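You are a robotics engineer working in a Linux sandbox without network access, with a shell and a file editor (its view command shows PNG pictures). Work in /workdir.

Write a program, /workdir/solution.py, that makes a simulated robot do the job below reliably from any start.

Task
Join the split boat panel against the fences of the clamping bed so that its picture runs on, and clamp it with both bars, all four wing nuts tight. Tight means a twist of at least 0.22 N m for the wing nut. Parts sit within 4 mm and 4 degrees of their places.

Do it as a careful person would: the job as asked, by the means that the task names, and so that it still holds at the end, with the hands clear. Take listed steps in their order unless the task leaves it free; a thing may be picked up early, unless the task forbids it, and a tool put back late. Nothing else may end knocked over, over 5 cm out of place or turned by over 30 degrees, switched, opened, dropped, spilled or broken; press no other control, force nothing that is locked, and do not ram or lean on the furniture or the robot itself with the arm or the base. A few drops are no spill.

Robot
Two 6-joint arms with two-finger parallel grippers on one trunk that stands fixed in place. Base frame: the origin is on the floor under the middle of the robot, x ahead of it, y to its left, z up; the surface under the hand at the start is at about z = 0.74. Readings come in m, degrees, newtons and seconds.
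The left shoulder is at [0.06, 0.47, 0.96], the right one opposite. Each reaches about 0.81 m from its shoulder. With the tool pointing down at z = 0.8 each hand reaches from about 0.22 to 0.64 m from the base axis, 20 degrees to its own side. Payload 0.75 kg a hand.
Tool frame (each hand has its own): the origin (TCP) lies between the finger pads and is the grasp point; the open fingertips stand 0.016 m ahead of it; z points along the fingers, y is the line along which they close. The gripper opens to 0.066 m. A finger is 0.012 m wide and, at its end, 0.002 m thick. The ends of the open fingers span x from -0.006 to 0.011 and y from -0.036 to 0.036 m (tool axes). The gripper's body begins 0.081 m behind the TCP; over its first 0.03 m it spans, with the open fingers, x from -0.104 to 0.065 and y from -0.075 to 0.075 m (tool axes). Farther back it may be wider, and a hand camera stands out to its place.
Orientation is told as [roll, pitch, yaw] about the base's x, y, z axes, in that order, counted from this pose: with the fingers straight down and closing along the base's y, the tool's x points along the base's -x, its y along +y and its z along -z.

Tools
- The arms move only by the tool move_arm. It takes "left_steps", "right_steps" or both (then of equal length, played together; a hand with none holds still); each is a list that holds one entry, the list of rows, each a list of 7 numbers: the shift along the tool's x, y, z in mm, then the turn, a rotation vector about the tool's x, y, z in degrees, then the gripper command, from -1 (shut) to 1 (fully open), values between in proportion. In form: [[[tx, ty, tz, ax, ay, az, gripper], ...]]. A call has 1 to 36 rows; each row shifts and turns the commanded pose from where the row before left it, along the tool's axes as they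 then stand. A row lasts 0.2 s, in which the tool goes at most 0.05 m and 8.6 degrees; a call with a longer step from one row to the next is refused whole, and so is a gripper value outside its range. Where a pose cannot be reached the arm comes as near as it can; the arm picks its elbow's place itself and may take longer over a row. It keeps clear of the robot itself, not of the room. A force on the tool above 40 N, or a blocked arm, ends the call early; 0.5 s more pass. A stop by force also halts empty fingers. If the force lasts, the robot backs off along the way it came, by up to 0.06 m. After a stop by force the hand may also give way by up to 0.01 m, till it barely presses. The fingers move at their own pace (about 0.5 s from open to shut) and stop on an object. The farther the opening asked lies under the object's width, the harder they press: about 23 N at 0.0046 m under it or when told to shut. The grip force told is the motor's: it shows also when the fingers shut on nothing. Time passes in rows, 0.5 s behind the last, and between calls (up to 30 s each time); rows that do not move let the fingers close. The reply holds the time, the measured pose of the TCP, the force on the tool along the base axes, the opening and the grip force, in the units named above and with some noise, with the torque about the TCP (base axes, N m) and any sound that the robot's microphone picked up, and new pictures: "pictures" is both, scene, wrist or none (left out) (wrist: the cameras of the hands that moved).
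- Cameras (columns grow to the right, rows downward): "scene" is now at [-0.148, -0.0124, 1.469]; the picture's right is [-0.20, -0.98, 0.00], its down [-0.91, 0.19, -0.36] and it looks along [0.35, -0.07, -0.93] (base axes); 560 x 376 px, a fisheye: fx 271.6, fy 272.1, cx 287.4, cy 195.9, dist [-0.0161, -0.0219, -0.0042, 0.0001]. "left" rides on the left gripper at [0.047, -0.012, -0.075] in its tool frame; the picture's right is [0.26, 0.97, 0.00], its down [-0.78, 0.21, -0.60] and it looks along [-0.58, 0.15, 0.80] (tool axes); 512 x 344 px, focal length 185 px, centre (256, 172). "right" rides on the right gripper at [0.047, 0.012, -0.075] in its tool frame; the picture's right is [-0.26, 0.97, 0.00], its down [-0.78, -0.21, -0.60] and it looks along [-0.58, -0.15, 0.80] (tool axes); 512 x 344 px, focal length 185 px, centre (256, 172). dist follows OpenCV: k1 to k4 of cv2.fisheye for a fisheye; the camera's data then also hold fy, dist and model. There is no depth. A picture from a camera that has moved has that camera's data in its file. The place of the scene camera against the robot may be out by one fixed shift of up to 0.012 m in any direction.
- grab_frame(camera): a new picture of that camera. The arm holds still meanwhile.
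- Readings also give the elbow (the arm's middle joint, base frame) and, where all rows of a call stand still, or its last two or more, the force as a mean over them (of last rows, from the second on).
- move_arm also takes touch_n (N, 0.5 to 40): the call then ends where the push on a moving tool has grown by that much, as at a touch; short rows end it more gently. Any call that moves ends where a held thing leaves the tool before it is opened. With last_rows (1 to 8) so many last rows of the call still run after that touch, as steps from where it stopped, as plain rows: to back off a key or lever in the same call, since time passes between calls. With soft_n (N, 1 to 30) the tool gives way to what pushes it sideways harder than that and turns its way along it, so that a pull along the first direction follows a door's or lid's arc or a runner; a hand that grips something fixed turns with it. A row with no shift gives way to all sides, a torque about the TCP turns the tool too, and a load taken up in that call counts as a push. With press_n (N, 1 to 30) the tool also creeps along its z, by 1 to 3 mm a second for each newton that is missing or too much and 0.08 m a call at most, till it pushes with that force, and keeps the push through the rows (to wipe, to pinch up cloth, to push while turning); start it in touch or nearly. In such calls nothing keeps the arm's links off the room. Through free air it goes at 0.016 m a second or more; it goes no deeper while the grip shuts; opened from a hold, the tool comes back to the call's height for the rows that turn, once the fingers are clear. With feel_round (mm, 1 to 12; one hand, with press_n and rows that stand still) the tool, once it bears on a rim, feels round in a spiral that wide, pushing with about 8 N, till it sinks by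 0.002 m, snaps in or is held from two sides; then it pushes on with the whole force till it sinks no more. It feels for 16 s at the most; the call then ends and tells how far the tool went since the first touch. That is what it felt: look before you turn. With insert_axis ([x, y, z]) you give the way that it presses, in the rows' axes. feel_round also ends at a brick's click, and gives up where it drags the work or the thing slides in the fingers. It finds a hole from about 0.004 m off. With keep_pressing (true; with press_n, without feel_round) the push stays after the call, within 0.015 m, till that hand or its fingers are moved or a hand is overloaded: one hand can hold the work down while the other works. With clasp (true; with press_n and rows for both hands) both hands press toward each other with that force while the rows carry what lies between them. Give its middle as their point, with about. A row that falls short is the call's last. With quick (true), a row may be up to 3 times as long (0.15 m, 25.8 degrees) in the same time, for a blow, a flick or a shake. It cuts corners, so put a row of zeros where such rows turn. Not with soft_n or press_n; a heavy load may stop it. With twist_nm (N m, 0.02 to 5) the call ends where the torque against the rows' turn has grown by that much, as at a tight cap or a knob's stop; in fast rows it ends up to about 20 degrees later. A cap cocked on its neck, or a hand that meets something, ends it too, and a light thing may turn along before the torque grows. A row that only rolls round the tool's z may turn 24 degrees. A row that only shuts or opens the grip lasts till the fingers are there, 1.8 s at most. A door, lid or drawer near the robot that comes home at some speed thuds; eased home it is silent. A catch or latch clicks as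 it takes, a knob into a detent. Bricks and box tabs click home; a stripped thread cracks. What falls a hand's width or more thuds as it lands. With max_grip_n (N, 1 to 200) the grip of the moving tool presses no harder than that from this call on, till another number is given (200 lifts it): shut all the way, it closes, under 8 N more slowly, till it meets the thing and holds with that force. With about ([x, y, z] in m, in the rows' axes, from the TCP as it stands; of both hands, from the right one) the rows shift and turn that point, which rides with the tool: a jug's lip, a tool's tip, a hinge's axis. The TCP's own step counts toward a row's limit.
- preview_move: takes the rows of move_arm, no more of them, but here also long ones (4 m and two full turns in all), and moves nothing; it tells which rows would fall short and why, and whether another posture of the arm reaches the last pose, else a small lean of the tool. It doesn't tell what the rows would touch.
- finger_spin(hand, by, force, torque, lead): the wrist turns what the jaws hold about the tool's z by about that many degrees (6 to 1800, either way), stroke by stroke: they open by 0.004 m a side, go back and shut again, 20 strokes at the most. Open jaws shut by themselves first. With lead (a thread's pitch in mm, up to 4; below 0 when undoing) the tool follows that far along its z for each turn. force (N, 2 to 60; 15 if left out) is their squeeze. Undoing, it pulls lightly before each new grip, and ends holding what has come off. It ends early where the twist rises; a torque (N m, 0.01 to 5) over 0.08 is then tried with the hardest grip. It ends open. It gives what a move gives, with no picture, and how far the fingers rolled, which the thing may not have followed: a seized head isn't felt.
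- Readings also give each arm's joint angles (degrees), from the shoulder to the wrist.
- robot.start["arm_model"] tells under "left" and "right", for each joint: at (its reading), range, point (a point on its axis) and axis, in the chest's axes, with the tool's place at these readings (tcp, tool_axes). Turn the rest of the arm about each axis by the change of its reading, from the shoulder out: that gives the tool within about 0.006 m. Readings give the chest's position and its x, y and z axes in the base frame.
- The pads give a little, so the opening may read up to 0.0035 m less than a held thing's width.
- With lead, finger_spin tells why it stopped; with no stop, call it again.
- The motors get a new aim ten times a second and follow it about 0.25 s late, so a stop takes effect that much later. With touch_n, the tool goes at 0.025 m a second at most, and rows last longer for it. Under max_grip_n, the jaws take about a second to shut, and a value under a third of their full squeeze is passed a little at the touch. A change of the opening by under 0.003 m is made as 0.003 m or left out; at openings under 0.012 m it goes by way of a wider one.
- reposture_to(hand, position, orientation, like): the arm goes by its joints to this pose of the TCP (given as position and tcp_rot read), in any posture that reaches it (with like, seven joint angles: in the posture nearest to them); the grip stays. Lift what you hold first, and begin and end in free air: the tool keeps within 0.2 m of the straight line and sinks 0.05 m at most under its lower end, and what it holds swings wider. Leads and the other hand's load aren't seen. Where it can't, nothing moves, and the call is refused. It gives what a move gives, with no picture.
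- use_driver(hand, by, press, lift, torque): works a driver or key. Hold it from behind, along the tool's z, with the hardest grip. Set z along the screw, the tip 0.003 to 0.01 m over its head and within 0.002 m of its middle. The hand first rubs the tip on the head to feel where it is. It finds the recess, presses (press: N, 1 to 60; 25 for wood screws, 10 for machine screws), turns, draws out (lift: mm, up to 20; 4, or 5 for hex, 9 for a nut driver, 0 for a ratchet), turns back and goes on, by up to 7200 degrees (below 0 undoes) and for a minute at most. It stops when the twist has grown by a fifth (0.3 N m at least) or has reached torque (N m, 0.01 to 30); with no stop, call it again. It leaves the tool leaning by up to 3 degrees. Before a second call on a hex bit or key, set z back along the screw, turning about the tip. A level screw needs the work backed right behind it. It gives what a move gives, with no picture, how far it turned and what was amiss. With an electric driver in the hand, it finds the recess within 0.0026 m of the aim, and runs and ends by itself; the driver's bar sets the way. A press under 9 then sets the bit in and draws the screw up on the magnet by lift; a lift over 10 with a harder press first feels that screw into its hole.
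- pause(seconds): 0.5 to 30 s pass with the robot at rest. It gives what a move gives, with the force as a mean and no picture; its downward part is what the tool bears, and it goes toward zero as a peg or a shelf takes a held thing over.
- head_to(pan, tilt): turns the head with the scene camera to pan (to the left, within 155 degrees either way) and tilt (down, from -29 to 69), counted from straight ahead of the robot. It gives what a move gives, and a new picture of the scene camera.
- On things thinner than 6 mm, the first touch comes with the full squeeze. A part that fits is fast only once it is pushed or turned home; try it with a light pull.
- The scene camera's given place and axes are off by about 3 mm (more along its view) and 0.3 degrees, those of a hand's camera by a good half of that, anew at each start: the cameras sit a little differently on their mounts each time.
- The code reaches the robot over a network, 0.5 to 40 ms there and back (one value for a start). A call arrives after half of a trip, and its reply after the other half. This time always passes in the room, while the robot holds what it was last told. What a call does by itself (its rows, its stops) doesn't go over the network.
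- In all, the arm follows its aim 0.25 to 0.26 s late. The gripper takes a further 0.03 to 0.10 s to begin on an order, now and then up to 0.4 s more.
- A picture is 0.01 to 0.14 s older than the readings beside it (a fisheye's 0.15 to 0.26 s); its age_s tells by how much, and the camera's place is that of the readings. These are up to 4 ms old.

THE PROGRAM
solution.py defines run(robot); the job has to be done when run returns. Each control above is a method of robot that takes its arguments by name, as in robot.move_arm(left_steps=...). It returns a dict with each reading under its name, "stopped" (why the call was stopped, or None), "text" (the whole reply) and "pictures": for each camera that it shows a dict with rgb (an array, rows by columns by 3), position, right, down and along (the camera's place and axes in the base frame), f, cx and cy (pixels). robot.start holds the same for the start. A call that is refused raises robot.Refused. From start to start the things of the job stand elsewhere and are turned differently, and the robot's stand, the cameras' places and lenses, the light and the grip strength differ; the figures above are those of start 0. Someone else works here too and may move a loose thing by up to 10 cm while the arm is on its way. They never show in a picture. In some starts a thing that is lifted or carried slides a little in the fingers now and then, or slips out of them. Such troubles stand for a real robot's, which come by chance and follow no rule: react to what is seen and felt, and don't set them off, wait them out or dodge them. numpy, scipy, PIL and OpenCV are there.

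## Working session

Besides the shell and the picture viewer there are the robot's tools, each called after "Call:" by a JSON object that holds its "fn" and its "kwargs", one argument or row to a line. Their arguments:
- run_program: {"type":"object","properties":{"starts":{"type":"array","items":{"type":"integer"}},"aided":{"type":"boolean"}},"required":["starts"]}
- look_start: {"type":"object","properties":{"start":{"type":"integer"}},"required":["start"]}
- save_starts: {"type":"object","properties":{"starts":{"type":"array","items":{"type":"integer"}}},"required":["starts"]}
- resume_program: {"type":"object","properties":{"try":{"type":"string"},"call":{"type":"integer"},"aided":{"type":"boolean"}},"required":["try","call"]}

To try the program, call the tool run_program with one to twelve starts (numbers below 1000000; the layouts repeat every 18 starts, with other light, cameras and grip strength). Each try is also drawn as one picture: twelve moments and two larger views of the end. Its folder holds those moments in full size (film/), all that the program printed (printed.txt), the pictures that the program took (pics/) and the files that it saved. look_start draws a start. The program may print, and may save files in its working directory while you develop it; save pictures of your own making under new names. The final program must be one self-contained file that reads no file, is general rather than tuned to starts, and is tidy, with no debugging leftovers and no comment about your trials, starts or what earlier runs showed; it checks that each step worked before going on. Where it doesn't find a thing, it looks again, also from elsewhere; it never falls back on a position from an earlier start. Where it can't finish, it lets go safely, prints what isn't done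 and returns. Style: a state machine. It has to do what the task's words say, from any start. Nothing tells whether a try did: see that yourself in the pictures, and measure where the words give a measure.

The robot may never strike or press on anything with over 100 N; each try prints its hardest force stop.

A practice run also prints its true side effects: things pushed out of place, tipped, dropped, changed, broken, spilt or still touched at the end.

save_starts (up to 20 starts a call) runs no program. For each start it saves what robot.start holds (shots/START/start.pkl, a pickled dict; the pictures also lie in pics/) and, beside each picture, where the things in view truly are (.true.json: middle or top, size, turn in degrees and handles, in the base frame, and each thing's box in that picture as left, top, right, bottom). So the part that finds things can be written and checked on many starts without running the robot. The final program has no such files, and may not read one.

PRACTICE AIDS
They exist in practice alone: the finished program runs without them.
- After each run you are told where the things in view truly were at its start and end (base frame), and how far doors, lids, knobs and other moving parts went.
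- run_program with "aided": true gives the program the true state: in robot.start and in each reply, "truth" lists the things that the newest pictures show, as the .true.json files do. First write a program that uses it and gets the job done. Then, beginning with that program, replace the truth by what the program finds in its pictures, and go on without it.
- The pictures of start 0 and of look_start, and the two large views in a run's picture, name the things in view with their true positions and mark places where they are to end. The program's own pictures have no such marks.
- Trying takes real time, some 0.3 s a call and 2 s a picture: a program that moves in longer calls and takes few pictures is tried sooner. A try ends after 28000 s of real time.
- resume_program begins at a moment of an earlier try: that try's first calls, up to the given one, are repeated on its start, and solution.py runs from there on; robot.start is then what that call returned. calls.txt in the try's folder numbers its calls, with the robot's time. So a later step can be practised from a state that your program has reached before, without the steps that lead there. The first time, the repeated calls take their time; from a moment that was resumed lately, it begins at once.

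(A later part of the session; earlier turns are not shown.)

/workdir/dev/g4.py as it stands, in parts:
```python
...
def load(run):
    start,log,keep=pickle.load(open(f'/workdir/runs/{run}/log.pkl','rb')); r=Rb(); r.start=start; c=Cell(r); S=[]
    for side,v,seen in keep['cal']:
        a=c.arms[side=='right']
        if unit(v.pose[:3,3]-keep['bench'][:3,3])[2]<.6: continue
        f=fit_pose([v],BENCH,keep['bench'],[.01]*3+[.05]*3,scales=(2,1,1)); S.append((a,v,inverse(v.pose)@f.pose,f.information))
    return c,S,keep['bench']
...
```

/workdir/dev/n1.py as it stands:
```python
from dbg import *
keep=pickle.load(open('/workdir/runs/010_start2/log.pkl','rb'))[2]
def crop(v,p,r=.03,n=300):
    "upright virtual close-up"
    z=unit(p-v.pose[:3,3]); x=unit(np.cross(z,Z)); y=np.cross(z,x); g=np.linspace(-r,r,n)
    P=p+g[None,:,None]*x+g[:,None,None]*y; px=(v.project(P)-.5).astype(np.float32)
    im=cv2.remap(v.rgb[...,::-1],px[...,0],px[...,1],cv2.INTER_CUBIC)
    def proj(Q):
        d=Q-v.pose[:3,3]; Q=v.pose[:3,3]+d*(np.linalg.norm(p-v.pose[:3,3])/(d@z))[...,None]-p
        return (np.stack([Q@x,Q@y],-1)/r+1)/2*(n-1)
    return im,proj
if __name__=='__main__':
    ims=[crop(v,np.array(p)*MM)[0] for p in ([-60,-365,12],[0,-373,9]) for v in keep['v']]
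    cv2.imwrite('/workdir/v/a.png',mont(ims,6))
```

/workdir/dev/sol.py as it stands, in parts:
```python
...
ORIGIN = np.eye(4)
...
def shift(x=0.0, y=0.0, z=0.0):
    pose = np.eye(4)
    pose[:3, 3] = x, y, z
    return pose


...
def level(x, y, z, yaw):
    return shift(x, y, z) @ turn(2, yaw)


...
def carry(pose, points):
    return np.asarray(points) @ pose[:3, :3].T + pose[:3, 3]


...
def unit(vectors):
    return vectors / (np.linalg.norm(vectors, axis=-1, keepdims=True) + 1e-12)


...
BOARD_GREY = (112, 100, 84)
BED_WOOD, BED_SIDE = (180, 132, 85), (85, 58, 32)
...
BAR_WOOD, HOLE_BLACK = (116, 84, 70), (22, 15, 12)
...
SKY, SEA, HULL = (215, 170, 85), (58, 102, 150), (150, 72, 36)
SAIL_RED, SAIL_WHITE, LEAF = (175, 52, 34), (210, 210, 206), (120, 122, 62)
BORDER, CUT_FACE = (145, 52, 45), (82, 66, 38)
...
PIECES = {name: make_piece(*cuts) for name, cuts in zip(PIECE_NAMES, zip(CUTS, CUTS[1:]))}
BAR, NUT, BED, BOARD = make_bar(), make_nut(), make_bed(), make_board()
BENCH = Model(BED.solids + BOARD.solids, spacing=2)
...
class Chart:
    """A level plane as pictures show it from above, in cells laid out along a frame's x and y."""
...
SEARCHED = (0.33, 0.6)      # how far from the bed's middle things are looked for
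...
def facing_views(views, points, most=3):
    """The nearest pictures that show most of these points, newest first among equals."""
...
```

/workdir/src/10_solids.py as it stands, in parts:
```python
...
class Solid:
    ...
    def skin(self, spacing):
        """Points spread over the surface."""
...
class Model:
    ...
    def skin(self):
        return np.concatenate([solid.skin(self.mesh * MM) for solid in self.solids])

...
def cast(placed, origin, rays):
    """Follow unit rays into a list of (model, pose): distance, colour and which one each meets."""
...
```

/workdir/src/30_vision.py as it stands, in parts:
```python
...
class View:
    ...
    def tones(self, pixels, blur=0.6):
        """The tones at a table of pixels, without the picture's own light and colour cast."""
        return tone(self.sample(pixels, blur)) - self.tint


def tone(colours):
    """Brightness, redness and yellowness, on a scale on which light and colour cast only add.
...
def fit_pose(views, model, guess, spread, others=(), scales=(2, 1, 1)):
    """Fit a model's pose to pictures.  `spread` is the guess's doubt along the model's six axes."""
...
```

```bash
cd /workdir; cat src/40_arm.py
```

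```text
# ---------------------------------------------------------------------------------------- arms

DOWN = turn(1, np.pi)
SLACK = np.array([0.12, 1.05, 0.3, 0.1, 0.12, 0.08]) * DEG     # half of each joint's dead band
OFFSET_DOUBT = np.array([1.2, 0.7, 0.7, 2.5, 2.5, 3.0]) * DEG
MOUNT_DOUBT = np.r_[[2 * MM] * 3, [0.15 * DEG] * 3]
FULL_OPENING = 0.066


class Trouble(Exception):
    """A step did not go as planned."""


def aim(point, azimuth, lean, roll=0.0):
    """The tool at a point, its fingers leaning from straight down toward an azimuth."""
    return level(*point, azimuth) @ turn(1, np.pi - lean) @ turn(2, roll)


class Linkage:
    """The kinematics of one arm, taken from the robot's own description."""

    def __init__(self, start, side):
        model = start['arm_model'][side]
        points, axes, at = np.array(model['point']), np.array(model['axis']), np.array(model['at']) * DEG
        used = [0, 1, 3, 4, 5, 6]
        self.low, self.high = np.array(model['range'])[used].T * DEG
        self.low[2] = 22 * DEG
        self.sense = np.sign(axes[0, 2])
        self.shoulder = points[1] + start['chest position']
        upper = points[3] - points[1]
        self.upper, self.fore = np.linalg.norm(upper), np.linalg.norm(points[5] - points[3])
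        self.hand = np.linalg.norm(model['tcp'] - points[5])
        self.crank = np.arctan2(upper @ np.cross(axes[1], Z), upper[2]) - at[1]

    def elbow(self, q):
        upper = level(*self.shoulder, self.sense * q[0]) @ turn(1, q[1] + self.crank)
        return upper @ shift(z=self.upper) @ turn(1, q[2] - self.crank)

    def forward(self, q):
        wrist = self.elbow(q) @ shift(z=self.fore) @ turn(2, self.sense * q[3]) @ turn(1, q[4])
        return wrist @ turn(2, self.sense * q[5]) @ shift(z=self.hand)

    def backward(self, pose):
        """The joint angles of a pose, elbow up, whatever their ranges; None out of reach."""
        wrist = pose[:3, 3] - pose[:3, 2] * self.hand - self.shoulder
        cosine = (wrist @ wrist - self.upper ** 2 - self.fore ** 2) / (2 * self.upper * self.fore)
        if abs(cosine) > 1:
            return None
        bend, azimuth = np.arccos(cosine), heading(wrist)
        slope = np.arctan2(np.hypot(*wrist[:2]), wrist[2]) \
            - np.arctan2(self.fore * np.sin(bend), self.upper + self.fore * cosine)
        rest = (turn(1, -slope - bend) @ turn(2, -azimuth) @ pose)[:3, :3]
        return np.array([self.sense * azimuth, slope - self.crank, bend + self.crank,
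                         self.sense * heading(rest[:, 2]), np.arccos(np.clip(rest[2, 2], -1, 1)),
                         self.sense * np.arctan2(rest[2, 1], -rest[2, 0])])


class Arm:
    """One arm.  Poses are true ones: the readings mended by the calibration."""

    def __init__(self, robot, side):
        self.robot, self.side = robot, side
        self.linkage = Linkage(robot.start, side)
        self.base, self.offsets, self.mount = np.eye(4), np.zeros(6), np.zeros(6)
        self.take(robot.start)
        self.camera = inverse(self.read) @ View(robot.start['pictures'][side]).pose
        self.opening, self.load, self.tint = FULL_OPENING, None, np.zeros(3)
        self.restart()

    def take(self, reply):
        side = self.side
        self.read = shift(*reply[side + '_position'])
        self.read[:3, :3] = Rotation.from_euler('xyz', reply[side + '_tcp_rot'], degrees=True).as_matrix()
        self.read = self.read @ DOWN
        self.q = np.array(reply[side + '_joint angles'])[[0, 1, 3, 4, 5, 6]] * DEG
        self.width, self.squeeze = reply[side + '_width'], reply[side + '_finger_force']
        self.force, self.moment = (np.array(reply[side + name]) for name in ('_contact_force', '_moment'))
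        exact = self.linkage.backward(self.read)
        if exact is not None and np.abs(exact - self.q).max() < 1 * DEG:
            self.q = exact

    def restart(self):
        """The command begins anew from where the arm is."""
        self.command, self.slack, self.bias = self.q.copy(), np.zeros(6), np.zeros(6)

    def mend(self, q, offsets):
        return self.linkage.forward(q + offsets) @ inverse(self.linkage.forward(q))

    @property
    def pose(self):
        return self.base @ self.mend(self.q, self.offsets) @ self.read

    @property
    def shoulder(self):
        return carry(self.base, self.linkage.shoulder)

    def joints(self, pose, margin=3 * DEG):
        """The joint readings at which the tool has that pose; None if there are none to spare."""
        q = self.linkage.backward(inverse(self.base) @ pose)
        if q is None:
            return None
        q = q - self.offsets
        q[5] = wrap(q[5])
        inside = (q > self.linkage.low + margin).all() and (q < self.linkage.high - margin).all()
        return q if inside and q[4] > 12 * DEG else None

    def tool(self, q):
        return self.base @ self.linkage.forward(q + self.offsets)

    def eye(self, pose):
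        """The hand camera's pose when the tool has that one."""
        return pose @ self.camera @ to_pose(self.mount)

    def parts(self, q, opening=None):
        """The arm's far end as a list of (model, pose)."""
        tool, half = self.tool(q), (self.width if opening is None else opening) / 2
        return [*((model, tool @ shift(y=side * half)) for side, model in FINGERS.items()),
                (PALM, tool), (FOREARM, self.base @ self.linkage.elbow(q + self.offsets))]

    def room(self, q, obstacles, opening=None, load=None):
        """The clearance of the arm and of a load, (model, pose in the tool), at those joint angles."""
        parts = self.parts(q, opening) + ([(load[0], self.tool(q) @ load[1])] if load else [])
        return clearance(np.concatenate([carry(pose, model.skin) for model, pose in parts]), obstacles)

    def line(self, goal, start=None, step=10 * MM):
        """Joint angles along the straight way to a pose."""
        start = self.pose if start is None else start
        distance, angle = apart(start, goal)
        count = int(max(distance / step, angle / (5 * DEG))) + 1
        way = []
        for part in np.arange(1, count + 1) / count:
            pose = blend(start, goal, part)
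            pose[:3, 3] = start[:3, 3] + (goal[:3, 3] - start[:3, 3]) * part
            way.append(self.joints(pose, margin=0.0))
        if any(q is None for q in way) or np.abs(np.diff(way, axis=0)).max(initial=0) > 45 * DEG:
            raise Trouble(f'the {self.side} arm cannot go that way')
        return way

    def pace(self, way, speed, spin):
        """Spread a way of joint angles over rows."""
        way = [self.q, *way]
        fine = [self.q]
        for a, b in zip(way, way[1:]):
            count = int(np.abs(b - a).max() / (2 * DEG)) + 1
            fine += [a + (b - a) * part for part in np.arange(1, count + 1) / count]
        poses = [self.linkage.forward(q) for q in fine]
        rows = np.cumsum([0] + [np.max(np.divide(apart(a, b), (speed, spin))) + 1e-9
                                for a, b in zip(poses, poses[1:])])
        times = np.linspace(0, rows[-1], int(rows[-1]) + 2)[1:]
        return np.transpose([np.interp(times, rows, column) for column in np.transpose(fine)])

    def play(self, way, speed=35 * MM, spin=7 * DEG, rest=0, touching=False, **options):
        """Follow a way of joint angles, taking up each joint's dead band where it turns round."""
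        began, expected, commands = self.q, self.q.copy(), [self.command]
        for q in self.pace(way, speed, spin):
            moves = np.abs(q - expected) > 0.04 * DEG
            expected = np.where(moves, q, expected)
            self.slack = np.where(moves, np.sign(q - commands[-1] + self.bias + self.slack) * SLACK, self.slack)
            commands.append(expected + self.bias + self.slack)
        reply = self.send(commands + commands[-1:] * rest, **options)
        if not touching and not reply['stopped']:
            lead = self.command - self.q
            moved = np.abs(self.q - began) > 1 * DEG
            self.bias = np.where(moved, lead - self.slack, np.clip(self.bias, lead - SLACK, lead + SLACK))
            self.slack = lead - self.bias
        return reply

    def send(self, commands, **options):
        """Play commanded joint angles as rows."""
        grip = float(np.clip(2 * self.opening / FULL_OPENING - 1, -1, 1))
        rows, poses = [], [self.linkage.forward(q) for q in commands]
        for a, b in zip(poses, poses[1:]):
            step = to_six(inverse(a) @ b)
            turning = np.linalg.norm(step[3:]) / (8.5 * DEG)
            if np.linalg.norm(step[:5]) < 1e-6:
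                step[:5], turning = 0, abs(step[5]) / (23.5 * DEG)
            count = int(max(np.linalg.norm(step[:3]) / 0.049, turning)) + 1
            for k in range(count):
                part = to_pose(np.r_[0, 0, 0, step[3:] * k / count])[:3, :3].T @ step[:3]
                rows.append([*(part / count / MM).tolist(), *(step[3:] / count / DEG).tolist(), grip])
        for first in range(0, len(rows), 36):
            reply = self.robot.move_arm(**{self.side + '_steps': [rows[first:first + 36]]}, **options)
            self.take(reply)
            if reply['stopped']:
                self.restart()
                return reply
        self.command = commands[-1]
        return reply

    def slide(self, goal, speed=20 * MM, **options):
        return self.play(self.line(goal), speed, **options)

    def settle(self, goal, within=0.6 * MM, tries=5):
        """Creep up to a pose until the readings agree with it."""
        for _ in range(tries):
            distance, angle = apart(self.pose, goal)
            if distance < within and angle < 0.8 * DEG:
                return
            self.slide(goal, 8 * MM, rest=1)

    def grip(self, opening, rest=4, **options):
        self.opening = opening
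        return self.send([self.command] * (1 + rest), **options)

    def look(self):
        view = View(self.robot.grab_frame(camera=self.side)['pictures'][self.side])
        view.read, view.q = view.pose, self.q
        view.pose = self.base @ self.camera_pose(view, self.offsets, self.mount)
        covered = np.zeros(view.free.shape, np.uint8)
        for model, pose in self.parts(self.q)[:2]:
            for solid in model.solids:
                outline = np.clip(view.project(carry(pose, solid.corners)), -9999, 9999).astype(np.int32)
                cv2.fillConvexPoly(covered, cv2.convexHull(outline), 1)
        view.free = cv2.dilate(covered, np.ones((7, 7), np.uint8)) == 0
        return view

    def camera_pose(self, view, offsets, mount):
        return self.mend(view.q, offsets) @ view.read @ to_pose(mount)
```

```bash
cd /workdir; cat src/50_cell.py; cat solution.py; cat dev/rec.py dev/dbg.py dev/s3.py dev/ed.py
```

```text
# ----------------------------------------------------------------------------- moving and seeing

TABLE_HEIGHT = 0.74


@dataclass(eq=False)
class Thing:
    """A loose part.  `pose` is None while its place is not known; `grip` is its pose in the hand."""
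    name: str
    model: Model
    pose: np.ndarray = None
    grip: np.ndarray = None


class Cell:
    """The two arms and what is known of the bench: moves that keep clear, looks and calibration."""

    def __init__(self, robot):
        self.robot = robot
        self.arms = [Arm(robot, 'left'), Arm(robot, 'right')]
        self.things = []
        self.set_base(shift(-0.6, 0, -TABLE_HEIGHT - BOARD_DROP * MM))

    def set_base(self, pose):
        for arm in self.arms:
            arm.base = pose

    def other(self, arm):
        return self.arms[arm is self.arms[0]]

    def nearest_arm(self, point):
        return min(self.arms, key=lambda arm: np.linalg.norm(arm.shoulder - point))

    def placed(self, *but):
        """The bench and the things whose places are known, as (model, pose)."""
        for arm in self.arms:
            if arm.load:
                arm.load.pose = arm.pose @ arm.load.grip
        return [(BENCH, ORIGIN)] + [(thing.model, thing.pose) for thing in self.things
                                    if thing.pose is not None and thing not in but]

    def obstacles(self, arm, *but):
        other = self.other(arm)
        return self.placed(arm.load, *but) + [(SURROUNDS, ORIGIN)] + other.parts(other.q)

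    def route(self, arm, goal):
        """A clear way to joint angles, as a list of joint angles; None if none is found."""
        obstacles, load = self.obstacles(arm), arm.load and (arm.load.model, arm.load.grip)
        ends = [(arm.tool(q), arm.room(q, obstacles, load=load)) for q in (arm.q, goal)]

        def clear(a, b):
            for q in np.linspace(a, b, 2 + int(np.abs((b - a) * (3, 3, 2, 1, 1, 0.6)).max() / (5 * DEG))):
                needed = min(room - 2 * MM + 0.3 * apart(arm.tool(q), end)[0] for end, room in ends)
                if arm.room(q, obstacles, load=load) < min(needed, 25 * MM):
                    return False
            return True

        def raised(q, angle):
            return np.minimum(q + np.array([0, -1, 0.3, 0, 0.4, 0]) * angle * DEG, arm.linkage.high - 2 * DEG)

        for first, second in ((0, 0), (8, 8), (16, 16), (25, 25), (0, 16), (16, 0), (40, 40)):
            way = [arm.q, raised(arm.q, first), raised(goal, second), goal]
            if all(clear(a, b) for a, b in zip(way, way[1:])):
                return way[1:]
        return None

    def travel(self, arm, goal, rest=1):
        way = self.route(arm, goal)
        if way is None:
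            raise Trouble(f'no clear way for the {arm.side} arm')
        if arm.play(way, rest=rest)['stopped'] or apart(arm.pose, arm.tool(goal))[0] > 30 * MM:
            raise Trouble(f'the {arm.side} arm was held up on its way')

    def park(self, arm):
        goal = arm.joints(arm.base @ aim(arm.linkage.shoulder + (0.3, 0, 0.08), 0, 0))
        if np.abs(goal - arm.q).max() > 5 * DEG:
            self.travel(arm, goal)

    def viewpoints(self, arm, point, distances, leans=(0, 15, 30, 45, 60), row=70):
        """Joint angles from which the hand camera sees a point over the fingertips."""
        ray = unit(arm.camera[:3, :3] @ (0, (row - 172) / 185, 1))
        outward = heading(point - arm.shoulder)
        found = []
        for distance, lean, roll in itertools.product(distances, leans, range(-180, 180, 30)):
            for azimuth in (0, -50, 50) if lean else (0,):
                pose = aim(point, outward + azimuth * DEG, lean * DEG, (roll + azimuth) * DEG)
                found.append(arm.joints(pose @ shift(*(-ray * distance - arm.camera[:3, 3])), 6 * DEG))
        return [q for q in found if q is not None]

    def look_from(self, arm, viewpoints, room=20 * MM):
        """Take a picture from the first of these places that can be reached."""
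        obstacles, load = self.obstacles(arm), arm.load and (arm.load.model, arm.load.grip)
        for q in viewpoints:
            if arm.room(q, obstacles, load=load) > room and self.route(arm, q):
                self.travel(arm, q, rest=2)
                return self.look(arm)
        raise Trouble(f'the {arm.side} camera has no place to look from')

    def look(self, arm):
        """A picture, with its light and colour cast judged from the bench."""
        view = arm.look()
        pixels = np.stack(np.meshgrid(np.arange(4, 512, 8.0), np.arange(4, 344, 8.0)), -1)
        _, colours, which = cast(self.placed(), view.pose[:3, 3], view.rays(pixels))
        bare = (which == 0) & view.shows(pixels).ravel()
        if bare.sum() > 60:
            arm.tint = np.median(tone(view.sample(pixels, 2.0)).reshape(-1, 3)[bare] - tone(colours[bare]), 0)
        view.tint = arm.tint
        return view

    def find_bench(self):
        """The bench's rough place, from the scene camera."""
        for pan, tilt in ((0, 45), (25, 55), (-25, 35)):
            view = View(self.robot.head_to(pan=pan, tilt=tilt)['pictures']['scene'])
            chart = Chart([view], shift(0.5, 0, TABLE_HEIGHT + 22 * MM), (0.45, 0.8), 6 * MM)
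            table = chart.unlike(tone(np.array(TABLE_WOOD, float)))
            score, pose = chart.match(BENCH, np.eye(4), table, np.arange(-30, 31, 3) * DEG, 1)[0]
            if score > 0.33:
                self.set_base(shift(z=10 * MM) @ inverse(pose))
                return
        raise Trouble('the clamping bed is not to be seen')

    def calibrate(self, count=9):
        """Find the bench's place and the errors of the arms' readings from pictures of the bench."""
        sightings = []
        for arm in self.arms:
            self.park(self.other(arm))
            obstacles = self.obstacles(arm) + [(UNSEEN, ORIGIN)]
            free = np.array([q for q in self.viewpoints(arm, np.zeros(3), (0.25, 0.33))
                             if unit(arm.eye(arm.tool(q))[:3, 3])[2] > 0.68 and arm.room(q, obstacles) > 28 * MM])
            chosen = [min(free, key=lambda q: arm.eye(arm.tool(q))[2, 2])]
            while len(chosen) < count:
                spread = np.linalg.norm((free[:, None] - chosen) * (4, 3, 2, 1.5, 1.5, 0.6), axis=2).min(1)
                chosen.append(free[spread.argmax()])
            for q in chosen[:1] + sorted(chosen[1:], key=lambda q: q[5]):
                view = self.look_from(arm, [q])
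                fit = fit_pose([view], BENCH, ORIGIN, [0.03] * 3 + [0.08] * 3, scales=(7, 5, 3, 2, 1, 1))
                print(arm.side, q / DEG, round(fit.share, 2), round(fit.count), to_six(fit.pose) * 1e3)
                if fit.share > 0.35:
                    sightings.append((arm, view, inverse(view.pose) @ fit.pose, fit.information))
                    self.adjust(sightings)
        misfits = self.adjust(sightings)
        print('misfits', misfits)
        return sightings

    def adjust(self, sightings):
        """The least-squares calibration.  Returns each sighting's misfit, in its own doubt."""
        floor = np.diag(np.r_[[0.2 * MM] * 3, [0.04 * DEG] * 3] ** 2)
        weights = [np.linalg.inv(np.linalg.cholesky(np.linalg.inv(information + np.eye(6)) + floor))
                   for *_, information in sightings]
        doubt = np.r_[OFFSET_DOUBT, MOUNT_DOUBT, OFFSET_DOUBT, MOUNT_DOUBT, 0.03, 0.03, 0.005, 0.008, 0.008, 0.1]
        known = np.r_[np.ravel([(arm.offsets, arm.mount) for arm in self.arms]), to_six(inverse(self.arms[0].base))]
        prior = np.r_[np.zeros(24), known[24:26], TABLE_HEIGHT + BOARD_DROP * MM, 0, 0, known[29]]

        def misfits(values):
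            values = prior + values * doubt
            errors = []
            for (arm, view, seen, _), weight in zip(sightings, weights):
                offsets, mount = values[:24].reshape(2, 2, 6)[self.arms.index(arm)]
                expected = inverse(arm.camera_pose(view, offsets, mount)) @ to_pose(values[24:])
                errors.append(weight @ to_six(inverse(seen) @ expected))
            return np.array(errors)

        def robust(values):
            errors = misfits(values)
            return np.r_[(errors / (1 + np.mean(errors ** 2, 1, keepdims=True) / 4) ** 0.25).ravel(), values]

        best = least_squares(robust, (known - prior) / doubt, method='lm', ftol=1e-4).x
        values = prior + best * doubt
        for arm, (offsets, mount) in zip(self.arms, values[:24].reshape(2, 2, 6)):
            arm.offsets, arm.mount = offsets, mount
        self.set_base(inverse(to_pose(values[24:])))
        return np.sqrt(np.mean(misfits(best) ** 2, 1))


import sys; sys.path.insert(0,'/workdir/dev')
from dbg import *
from rec import *
def run(robot):
  with recorded(robot) as robot:
    c=Cell(robot); keep=robot.extra; L,R=c.arms; precal(c,'009_start2'); keep['v']=[]
    nut=Thing('nut',NUT,level(-.0604,-.3645,0,np.pi/2)); c.things=[nut]
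    def say(tag,r=None):
        p=R.pose; n=p@nut.grip if nut.grip is not None else p
        print(tag,'nut',(n[:3,3]-[-.055,-.115,.069])/MM,'roll',round(R.q[5]/DEG),'F',R.force,'M',R.moment,'w',R.width,r and r['stopped'],r and r['text'].split('left_position')[0][:300].replace('\n',' '))
    def shot(tag):
        r=robot.grab_frame(camera='left'); print('   ',tag,'TRUTH',[(x['centre'],x['yaw'],x['tilt']) for x in things(r,'wing nut') if abs(x['centre'][1]+.06)<.1])
    c.park(L)
    G=aim([-.0604,-.3645,.022],0,0)@shift(x=-.003)
    R.grip(.058); c.travel(R,R.joints(shift(z=.04)@G)); R.settle(shift(z=.04)@G,1*MM); R.slide(G,8*MM,rest=1); R.settle(G,1*MM); say('at')
    r=R.grip(0,6); print(r['text']); nut.grip=inverse(R.pose)@nut.pose; R.load=nut; say('gripped')
    R.slide(shift(z=.1)@G,rest=2)
    S=level(-.055,-.115,.069,0)
    H=max([S@turn(2,a*DEG)@shift(z=.006)@inverse(nut.grip) for a in range(0,360,10)],key=lambda T:-abs(R.joints(T)[5]+140*DEG) if R.joints(T) is not None else -9)
    c.travel(R,R.joints(shift(z=.03)@H)); R.slide(H,8*MM,rest=2)
    v=c.look(R); f=fit_pose([v],NUT,R.pose@nut.grip,[.002]*3+[.05]*3,[(BENCH,ORIGIN)],(2,1,1)); print('in hand',f.share,f.count,to_six(inverse(R.pose@nut.grip)@f.pose)*1e3); keep['v'].append((v,f.pose))
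    p=np.array([-.055,-.115,.075])
    V=sorted(c.viewpoints(L,p,(.2,.24),(45,60,75)),key=lambda q:np.linalg.norm(L.eye(L.tool(q))[:3,3]-p-[-.1,.15,.07]))
    v=c.look_from(L,V,12*MM); keep['v'].append((v,f.pose)); shot('hover')
    R.settle(H,.5*MM,8); say('settled'); v=c.look(L); keep['v'].append((v,R.pose@nut.grip))
    print('CALLS',robot.n)
    for k in range(5):
        r=R.slide(shift(z=-.002*(k+1))@H,4*MM,rest=2,touching=True); say('down',r)
    shot('pressed'); v=c.look(L); keep['v'].append((v,R.pose@nut.grip))
    for k in range(6):
        q=R.command.copy(); q[5]+=R.linkage.sense*45*DEG*(1 if False else 1)
        r=R.send([R.command,q,q]); say('turn',r)
    shot('turned')
    for v,_ in keep['v']: v.blurred={}
"dev-only: records everything that passes between the program and the robot"
import pickle, cv2, numpy as np, sys, contextlib, traceback, time
class Rec:
    def __init__(s,robot):
        s._r=robot; s.start=robot.start; s.Refused=robot.Refused; s.log=[]; s.tag=''; s.n=0
    def __getattr__(s,name):
        f=getattr(s._r,name)
        def g(**kw):
            r=f(**kw); s.n+=1; s.log.append((s.tag,name,kw,r))
            if 'time_s' in r: s.t=r['time_s']
            return r
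        return g
@contextlib.contextmanager
def recorded(robot):
    r=Rec(robot); r.extra={}; old=sys.stdout; sys.stdout=open('out.txt','w',buffering=1); t=time.time()
    try: yield r
    except Exception: traceback.print_exc(file=sys.stdout)
    finally:
        print('real',round(time.time()-t),'cpu',round(time.process_time()))
        sys.stdout=old; pickle.dump((r.start,r.log,r.extra),open('log.pkl','wb'))
def things(rep,name):
    t=rep['truth']; t=t['things'] if isinstance(t,dict) else t
    return [x for x in t if x['name']==name]
def precal(c,run):
    "dev shortcut: reuse the calibration of an earlier run of the same start"
    k=pickle.load(open('/workdir/runs/%s/log.pkl'%run,'rb'))[2]; c.set_base(k['base'])
    for a,(o,m) in zip(c.arms,k['arms']): a.offsets,a.mount=o,m
from sol import *
import sol, pickle, sys, glob, time
from mont import mont
np.set_printoptions(suppress=True,linewidth=200,precision=2)
def draw(view,placed,s=2,others=(),scale=1,box=None):
    im=cv2.resize(view.rgb[...,::-1],None,fx=s,fy=s,interpolation=cv2.INTER_CUBIC)
    for k,(m,p) in enumerate(placed):
        e=find_edges(view,m,p,[*placed[:k],*placed[k+1:],*others],scale,3); uv=view.project(carry(p,e.points))
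        good=(e.quality>0.3)&(np.linalg.norm(uv-e.pixels,axis=1)<1.2*scale)
        for a,g in zip(uv,good): cv2.circle(im,tuple((a*s*8-4).astype(int)),7,(0,255,0) if g else (255,0,255),-1,cv2.LINE_AA,3)
    if box is not None:
        c,r=box; x0=int(max(0,c[0]-r)*s); y0=int(max(0,c[1]-r)*s); im=im[y0:y0+int(2*r*s),x0:x0+int(2*r*s)]
    return im
def render(view,placed):
    h,w=view.free.shape; px=np.stack(np.meshgrid(np.arange(w)+.5,np.arange(h)+.5),-1)
    d,c,k=cast(placed,view.pose[:3,3],view.rays(px)); return d.reshape(h,w),c.reshape(h,w,3),k.reshape(h,w)
def sfm_views(run):
    import t4
    V,_=t4.views(run); out=[]
    for v in V:
        w=View(dict(rgb=v['rgb'],right=v['R'][:,0],down=v['R'][:,1],along=v['R'][:,2],position=v['c'],f=v['f'],cx=v['cx'],cy=v['cy']))
        w.free=~v['mask']; w.read=w.pose.copy(); w.true=frame(v['RR'].T,v['C']); w.side=v['h']; w.st=v['st']; out.append(w)
    return out
from dbg import *
M=np.array([[1,0,0],[0,1,1.8],[0,0,1]])
def show(f):
    R=f.pose[:3,:3]; return '(%d,%d,%d|%d/%d s%.2f l%.2f r%.1f)'%(*np.round(f.pose[:3,3]/MM),heading(R[:,0])/DEG,np.arccos(R[2,2])/DEG,f.share,f.likeness,f.rest/MM)
for s in map(int,sys.argv[1:]):
    keep=pickle.load(open(f'/workdir/runs/009_start{s}/log.pkl','rb'))[2]
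    V=keep['survey']+[v for _,v,_ in keep['cal']]
    for v in V: v.tint=np.float32(v.tint@np.linalg.inv(M))
    O=[(BENCH,ORIGIN)]; print('---',s); t=time.time()
    for n,(m,_) in PIECES.items():
        F=fit_long(V,m,[ORIGIN],O,3); print(n[:5],*map(show,F)); O.append((m,F[0].pose))
    F=fit_long(V,BAR,[ORIGIN,turn(0,np.pi/2)],O,3); print('bar',*map(show,F)); t1=time.time()
    for p in nut_spots(V,O):
        f=fit_nut(V,p,O)
        if f: f.pose=f.pose@shift(z=.012); print('nut',p[:2]/MM,show(f))
    print('t',t1-t,time.time()-t1)
def sub(p,*pairs):
    p='/workdir/src/'+p; s=open(p).read()
    for a,b in pairs:
        assert s.count(a)==1,(p,s.count(a),a); s=s.replace(a,b)
    open(p,'w').write(s)
def cut(p,a,b,new):
    p='/workdir/src/'+p; s=open(p).read(); i=s.index(a); j=s.index(b,i) if b else len(s)
    open(p,'w').write(s[:i]+new+s[j:])
```

```bash
cd /workdir; cat layouts.txt | head -60; ls runs | head -50; cat dev/g1.py; cat dev/s2.py; cat dev/build.sh; cat dev/mont.py
```

```text
--- 0 [0.3541, 0.3037, 1.0502] [0.3522, -0.0302, 0.9662] [-11.8, 68.8]
   blue work t-shirt [0.482, 0.602, 0.784]
   clamp leaflet  [0.736, 0.15, 0.873] -91.0 0 [0.74, 1.005] 
   clamp work boa [0.443, 0.055, 0.749] -90.0 0 [0.74, 0.759] 
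   clamping bar   [0.318, -0.105, 0.762] -90.0 0 [0.752, 0.772] 
   clamping bar   [0.318, 0.215, 0.762] -90.0 0 [0.752, 0.772] 
   clamping bed   [0.473, 0.055, 0.786] -90.0 0 [0.752, 0.821] 
   red sail piece [0.478, 0.266, 0.762] -90.0 0 [0.752, 0.772] 
   sprig piece    [0.478, 0.352, 0.762] -90.0 0 [0.752, 0.772] 
   sun piece      [0.474, -0.245, 0.762] 92.0 0 [0.752, 0.772] 
   white sail pie [0.478, -0.15, 0.762] -90.0 0 [0.752, 0.772] 
   wing nut       [0.421, -0.339, 0.761] 8.0 90 [0.752, 0.77] 
   wing nut       [0.425, 0.469, 0.749] -86.0 90 [0.734, 0.765] 
   wing nut       [0.493, -0.329, 0.761] -166.0 90 [0.752, 0.77] 
   wing nut       [0.594, 0.426, 0.761] 48.0 90 [0.752, 0.77] 
--- 1 [0.3712, 0.2483, 1.0064] [0.2794, -0.0786, 1.0651] [-22.7, 68.8]
   blue work t-shirt [0.482, 0.552, 0.784]
   clamp work boa [0.443, 0.005, 0.749] -90.0 0 [0.74, 0.759] 
   clamping bar   [0.31, -0.134, 0.762] 83.0 0 [0.752, 0.772] 
   clamping bar   [0.318, 0.165, 0.762] -90.0 0 [0.752, 0.772] 
   clamping bed   [0.473, 0.005, 0.786] -90.0 0 [0.752, 0.821] 
   red sail piece [0.491, 0.189, 0.762] -88.0 0 [0.752, 0.772] 
   sprig piece    [0.478, 0.302, 0.762] -90.0 0 [0.752, 0.772] 
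   sun piece      [0.478, -0.283, 0.762] -90.0 0 [0.752, 0.772] 
   white sail pie [0.478, -0.2, 0.762] -90.0 0 [0.752, 0.772] 
   wing nut       [0.336, -0.33, 0.761] -153.0 90 [0.752, 0.77] 
   wing nut       [0.457, 0.386, 0.761] 77.0 90 [0.752, 0.77] 
   wing nut       [0.543, 0.39, 0.761] -70.0 90 [0.752, 0.77] 
--- 2 [0.3773, 0.2716, 1.0096] [0.3501, -0.0506, 0.9974] [21.6, 58.8]
   blue work t-shirt [0.482, 0.603, 0.784]
   clamp leaflet  [0.737, 0.006, 0.873] -90.0 0 [0.74, 1.005] 
   clamp work boa [0.443, 0.055, 0.749] -90.0 0 [0.74, 0.759] 
   clamping bar   [0.301, 0.331, 0.762] 98.0 0 [0.752, 0.772] 
   clamping bar   [0.318, -0.105, 0.762] -90.0 0 [0.752, 0.772] 
   clamping bed   [0.473, 0.055, 0.786] -90.0 0 [0.752, 0.821] 
   red sail piece [0.478, 0.266, 0.762] -90.0 0 [0.752, 0.772] 
   sprig piece    [0.478, 0.352, 0.762] -90.0 0 [0.752, 0.772] 
   sun piece      [0.573, -0.347, 0.762] -172.0 0 [0.752, 0.772] 
   white sail pie [0.478, -0.15, 0.762] -90.0 0 [0.752, 0.772] 
   wing nut       [0.397, 0.462, 0.752] 1.0 73 [0.74, 0.764] 
   wing nut       [0.413, -0.31, 0.764] -90.0 0 [0.752, 0.776] 
   wing nut       [0.473, -0.318, 0.761] 123.0 90 [0.752, 0.77] 
--- 3 [0.3217, 0.1483, 1.018] [0.329, -0.1309, 1.0312] [9.8, 39.2]
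   clamp work boa [0.493, -0.045, 0.749] -90.0 0 [0.74, 0.759] 
   clamping bar   [0.314, 0.164, 0.753] -89.0 90 [0.74, 0.766] 
   clamping bar   [0.368, -0.205, 0.762] -90.0 0 [0.752, 0.772] 
   clamping bed   [0.523, -0.045, 0.786] -90.0 0 [0.752, 0.821] 
   red sail piece [0.518, 0.179, 0.762] -84.0 0 [0.752, 0.772] 
   sprig piece    [0.528, 0.252, 0.762] -90.0 0 [0.752, 0.772] 
   sun piece      [0.528, -0.334, 0.762] -90.0 0 [0.752, 0.772] 
   white sail pie [0.528, -0.25, 0.762] -90.0 0 [0.752, 0.772] 
   wing nut       [0.391, -0.437, 0.761] 23.0 90 [0.752, 0.77] 
   wing nut       [0.455, 0.339, 0.761] -100.0 90 [0.752, 0.77] 
   wing nut       [0.527, 0.318, 0.761] 57.0 90 [0.752, 0.77] 
   wing nut       [0.583, -0.398, 0.761] -63.0 90 [0.752, 0.77] 
--- 4 [0.322, 0.1487, 1.0473] [0.3806, -0.1736, 0.9958] [11.3, 42.4]
   clamp leaflet  [0.686, 0.038, 0.873] -83.0 0 [0.74, 1.005] 
   clamp work boa [0.393, -0.045, 0.749] -90.0 0 [0.74, 0.759] 
   clamping bar   [0.238, 0.171, 0.761] 108.0 12 [0.74, 0.782] 
   clamping bar   [0.268, -0.205, 0.762] -90.0 0 [0.752, 0.772] 
002_start1
003_start0
004_start0
004_start4
005_start0
006_start0
007_start0
008_start2
009_start14
009_start15
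009_start2
009_start6
009_start8
009_start9
010_start2
011_start2
from dbg import *
import json
ims=[]
for s in range(18):
    st=pickle.load(open(f'/workdir/shots/{s}/start.pkl','rb')); v=View(st['pictures']['scene'])
    t=json.load(open(glob.glob(f'/workdir/shots/{s}/pics/*scene.true.json')[0] if glob.glob(f'/workdir/shots/{s}/pics/*scene.true.json') else glob.glob(f'/workdir/shots/{s}/*scene.true.json')[0])); t=t['things'] if isinstance(t,dict) else t
    bed=[x['centre'] for x in t if x['name']=='clamping bed']
    t0=time.time(); c=Chart([v],shift(.5,0,.762),(.45,.8),.006)
    f=c.match(BENCH,np.eye(4),c.unlike(tone(np.array(TABLE_WOOD,float))),np.arange(-30,31,3)*DEG,2)
    T=level(*bed[0][:2],.752,0) if bed else None
    info=''
    if bed:
        L=carry(inverse(T),c.points); m=(abs(L[...,0])<.09)&(abs(L[...,1])<.08); m2=(abs(L[...,0]+.03)<.14)&(abs(L[...,1])>.15)&(abs(L[...,1])<.39)
        info=(np.median(c.tones[m],0)-tone(np.array(BED_WOOD,float)),np.median(c.tones[m2],0)-tone(np.array(BOARD_GREY,float)))
    print(s,[(round(float(a),2),np.round((p[:2,3]-(bed[0][:2] if bed else 0))/MM),round(heading(p[:3,0])/DEG)) for a,p in f][:2],round(time.time()-t0,1),*info)
    ims.append(np.ascontiguousarray(v.sample(v.project(c.points)).astype(np.uint8)[::-1,::-1,::-1]))
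cv2.imwrite('/workdir/v/a.png',mont(ims,6,1))
from n1 import *
N={2:[(-76,407),(9,385),(-60,-365)],6:[(-93,-407),(-55,409),(48,424),(8,-395)],15:[(2,415),(59,-222)],9:[(95,429),(-75,415)],14:[(8,383)]}
ims=[]
for s,P in N.items():
    keep=pickle.load(open(f'/workdir/runs/009_start{s}/log.pkl','rb'))[2]
    for p in P:
        p=np.array([*p,2])*MM
        V=[v for v in keep['survey'] if v.shows(v.project(p+[[0,0,0],[.02,0,0],[-.02,0,0]])).all()]
        V.sort(key=lambda v:np.linalg.norm(v.pose[:3,3]-p))
        for v in V[:2]:
            im,_=crop(v,p,.045,150); t=tone(cv2.GaussianBlur(im[...,::-1].astype(np.float32),(0,0),1.5))-v.tint
            d=t[...,2]-1.8*t[...,1]; g=np.clip(d*400+100,0,255).astype(np.uint8)
            ims.append(np.vstack([im,cv2.cvtColor(g,cv2.COLOR_GRAY2BGR)]))
cv2.imwrite('/workdir/v/a.png',mont(ims,12))
#!/bin/sh
cat /workdir/src/*.py > /workdir/dev/sol.py
import sys,cv2,numpy as np
def mont(ims,cols,scale=1,labels=None):
    ims=[cv2.resize(i,None,fx=scale,fy=scale,interpolation=cv2.INTER_CUBIC if scale>1 else cv2.INTER_AREA) if scale!=1 else i.copy() for i in ims]
    h=max(i.shape[0] for i in ims); w=max(i.shape[1] for i in ims)
    rows=(len(ims)+cols-1)//cols
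    out=np.zeros((rows*h,cols*w,3),np.uint8)
    for k,i in enumerate(ims):
        if labels: cv2.putText(i,str(labels[k]),(3,14),0,0.5,(0,255,255),1)
        out[k//cols*h:k//cols*h+i.shape[0],k%cols*w:k%cols*w+i.shape[1]]=i
    return out
if __name__=='__main__':
    out,cols,scale=sys.argv[1],int(sys.argv[2]),float(sys.argv[3])
    fs=sys.argv[4:]
    ims=[cv2.imread(f) for f in fs]
    ims=[np.ascontiguousarray(i[::-1,::-1]) if i.shape[0]==344 else i for i in ims]
    cv2.imwrite(out,mont(ims,cols,scale,[f.split('/')[-1][:-4] for f in fs]))
```

```bash
cd /workdir/dev; sh build.sh; cat > s4.py <<'E'
from dbg import *
import json
M=np.array([[1,0,0],[0,1,1.8],[0,0,1]])
names=dict(SKY=SKY,SEA=SEA,HULL=HULL,RED=SAIL_RED,WHITE=SAIL_WHITE,BORDER=BORDER,BAR=BAR_WOOD,BOARD=BOARD_GREY,BED=BED_WOOD)
for n,c in names.items(): print(n,tone(np.float32(c)))
for s in (2,6,8,9,14,15):
    keep=pickle.load(open(f'/workdir/runs/009_start{s}/log.pkl','rb'))[2]
    V=keep['survey']+[v for _,v,_ in keep['cal']]
    for v in V: v.tint=np.float32(v.tint@np.linalg.inv(M))
    ch=Chart(V,shift(z=.02),SEARCHED,.003); P=[]
    for n,g in (('red sail piece',level(.005,.211,.01,0)),('white sail piece',level(.005,-.205,.01,0))):
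        m=PIECES[n][0]; near=facing_views(V,carry(g,m.skin[::20]),4)
        f=fit_pose(near,m,g,[.008]*3+[.1]*3,[(BENCH,ORIGIN)],(3,2,1,1))
        if f.share>.5: P.append((m,f.pose))
    _,col,which=cast(P+[(BENCH,ORIGIN)],9*Z,unit(ch.points.reshape(-1,3)-9*Z)); T=ch.tones.reshape(-1,3)
    print(s,len(P))
    for n,c in names.items():
        k=(np.abs(col-c).sum(1)<1)&(ch.best.ravel()>0)&(which>=0)
        if k.sum()>10: d=T[k]-tone(np.float32(c)); print('   ',n,k.sum(),np.percentile(d,[20,50,80],axis=0).T.ravel())
E
python3 s4.py
```

```text
SKY [5.08 0.26 0.26]
SEA [ 4.71 -0.57  0.45]
HULL [ 4.49  0.77 -0.53]
RED [ 4.43  1.26 -1.43]
WHITE [ 5.41 -0.    0.02]
BORDER [ 4.45  1.06 -1.35]
BAR [ 4.63  0.34 -0.31]
BOARD [ 4.72  0.12 -0.01]
BED [ 4.95  0.34 -0.08]
2 2
    SKY 647 [-0.36 -0.22 -0.05  0.02  0.06  0.09 -0.2  -0.13 -0.1 ]
    SEA 405 [ 0.07  0.21  0.35  0.19  0.23  0.48 -0.48 -0.19 -0.14]
    HULL 219 [ 0.07  0.2   0.36 -0.27 -0.17 -0.15 -0.08 -0.02  0.07]
    RED 204 [-0.12  0.14  0.25 -0.41 -0.24 -0.15  0.21  0.32  0.71]
    WHITE 239 [-0.24 -0.02  0.06  0.02  0.05  0.09 -0.02  0.    0.01]
    BORDER 57 [-0.02  0.26  0.34 -0.51 -0.44 -0.35  0.47  0.94  1.06]
    BOARD 17828 [-0.19 -0.03  0.07 -0.01  0.    0.06 -0.02  0.    0.02]
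    BED 6022 [-0.14 -0.05  0.04 -0.05 -0.02 -0.01 -0.04 -0.01  0.02]
6 1
    SKY 249 [-0.3  -0.17 -0.01 -0.24 -0.1   0.06 -0.11 -0.08  0.04]
    SEA 209 [ 0.15  0.29  0.37  0.21  0.25  0.37 -0.36 -0.15 -0.09]
    HULL 122 [ 0.22  0.29  0.34 -0.35 -0.25 -0.21 -0.02  0.09  0.17]
    WHITE 226 [-0.24 -0.17 -0.17 -0.01 -0.    0.05 -0.02 -0.01  0.02]
    BORDER 50 [ 0.19  0.3   0.39 -0.69 -0.66 -0.55  0.59  0.8   1.18]
    BOARD 18749 [-0.19 -0.02  0.1  -0.01  0.01  0.08 -0.03 -0.    0.02]
    BED 6022 [-0.13 -0.03  0.06 -0.05 -0.03 -0.01 -0.03 -0.    0.02]
8 2
    SKY 647 [-0.33 -0.24 -0.08  0.02  0.06  0.08 -0.2  -0.13 -0.11]
    SEA 411 [ 0.04  0.14  0.34  0.18  0.23  0.42 -0.41 -0.21 -0.13]
    HULL 207 [ 0.17  0.29  0.45 -0.22 -0.18 -0.15 -0.08 -0.02  0.03]
    RED 202 [ 0.06  0.31  0.42 -0.32 -0.27 -0.16  0.17  0.3   0.41]
    WHITE 240 [-0.45 -0.25 -0.01  0.04  0.05  0.09 -0.02 -0.    0.01]
    BORDER 56 [-0.1   0.06  0.29 -0.54 -0.44 -0.35  0.49  0.67  1.05]
    BOARD 17837 [-0.19 -0.03  0.07 -0.01  0.    0.04 -0.02  0.    0.02]
    BED 6022 [-0.17 -0.04  0.04 -0.04 -0.03 -0.01 -0.05 -0.02  0.01]
9 2
    SKY 636 [-0.17 -0.04  0.02  0.02  0.04  0.05 -0.21 -0.12 -0.09]
    SEA 390 [ 0.03  0.3   0.42  0.15  0.21  0.33 -0.32 -0.15 -0.11]
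    HULL 223 [ 0.03  0.16  0.26 -0.18 -0.11 -0.08 -0.14 -0.05  0.01]
    RED 205 [ 0.05  0.18  0.28 -0.27 -0.2  -0.12  0.12  0.27  0.38]
    WHITE 237 [-0.36 -0.25 -0.19  0.04  0.05  0.08 -0.02 -0.01  0.01]
    BORDER 83 [-0.03  0.32  0.44 -0.7  -0.27 -0.15  0.3   0.75  0.95]
    BOARD 17822 [-0.2  -0.04  0.06 -0.01  0.    0.07 -0.03  0.    0.02]
    BED 6022 [-0.09 -0.01  0.07 -0.05 -0.03 -0.   -0.05 -0.01  0.02]
14 2
    SKY 641 [-0.37 -0.23 -0.1   0.03  0.06  0.08 -0.2  -0.13 -0.1 ]
    SEA 393 [-0.03  0.13  0.29  0.16  0.22  0.38 -0.38 -0.17 -0.09]
    HULL 219 [ 0.14  0.24  0.48 -0.25 -0.16 -0.14 -0.07 -0.    0.04]
    RED 201 [-0.01  0.25  0.4  -0.26 -0.21 -0.1   0.11  0.26  0.37]
    WHITE 229 [-0.5  -0.29 -0.03  0.05  0.06  0.09  0.    0.01  0.02]
    BORDER 85 [-0.2   0.23  0.36 -0.67 -0.52 -0.28  0.57  0.73  1.04]
    BOARD 17828 [-0.19 -0.03  0.08 -0.01  0.    0.04 -0.01  0.    0.02]
    BED 6022 [-0.16 -0.05  0.04 -0.05 -0.03 -0.01 -0.05 -0.01  0.02]
15 1
    SKY 377 [-0.16 -0.07  0.01  0.02  0.03  0.04 -0.21 -0.14 -0.12]
    SEA 175 [ 0.04  0.19  0.32  0.17  0.24  0.52 -0.47 -0.21 -0.13]
    HULL 94 [ 0.17  0.28  0.33 -0.31 -0.17 -0.14 -0.08 -0.02  0.06]
    RED 205 [ 0.11  0.29  0.42 -0.46 -0.31 -0.26  0.25  0.36  0.61]
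    BORDER 58 [ 0.11  0.38  0.47 -0.78 -0.67 -0.52  0.96  1.14  1.34]
    BOARD 18700 [-0.16 -0.02  0.08 -0.01  0.    0.05 -0.02  0.    0.02]
    BED 6022 [-0.1  -0.03  0.06 -0.05 -0.03 -0.01 -0.06 -0.02  0.01]
```

```bash
cd /workdir/dev; python3 - <<'E'
from dbg import *
A=np.array([[1 / 3, 1.2, -1.66], [1 / 3, -1.2, 2.66], [1 / 3, 0, -1]])
for n,t in dict(SKY=(4.95,.30,.14),SEA=(4.9,-.35,.27),HULL=(4.72,.6,-.54),RED=(4.65,1.02,-1.14),BORDER=(4.65,.75,-.85),WHITE=(5.25,.04,.02)).items(): print(n,np.exp(np.array(t)@np.linalg.inv(A))-14)
E
```

```text
SKY [186.67 142.28  75.72]
SEA [ 88.94 123.8  156.72]
HULL [158.43  90.58  64.26]
RED [187.74  72.23  51.76]
BORDER [154.88  76.39  60.94]
WHITE [185.8  179.25 165.23]
```

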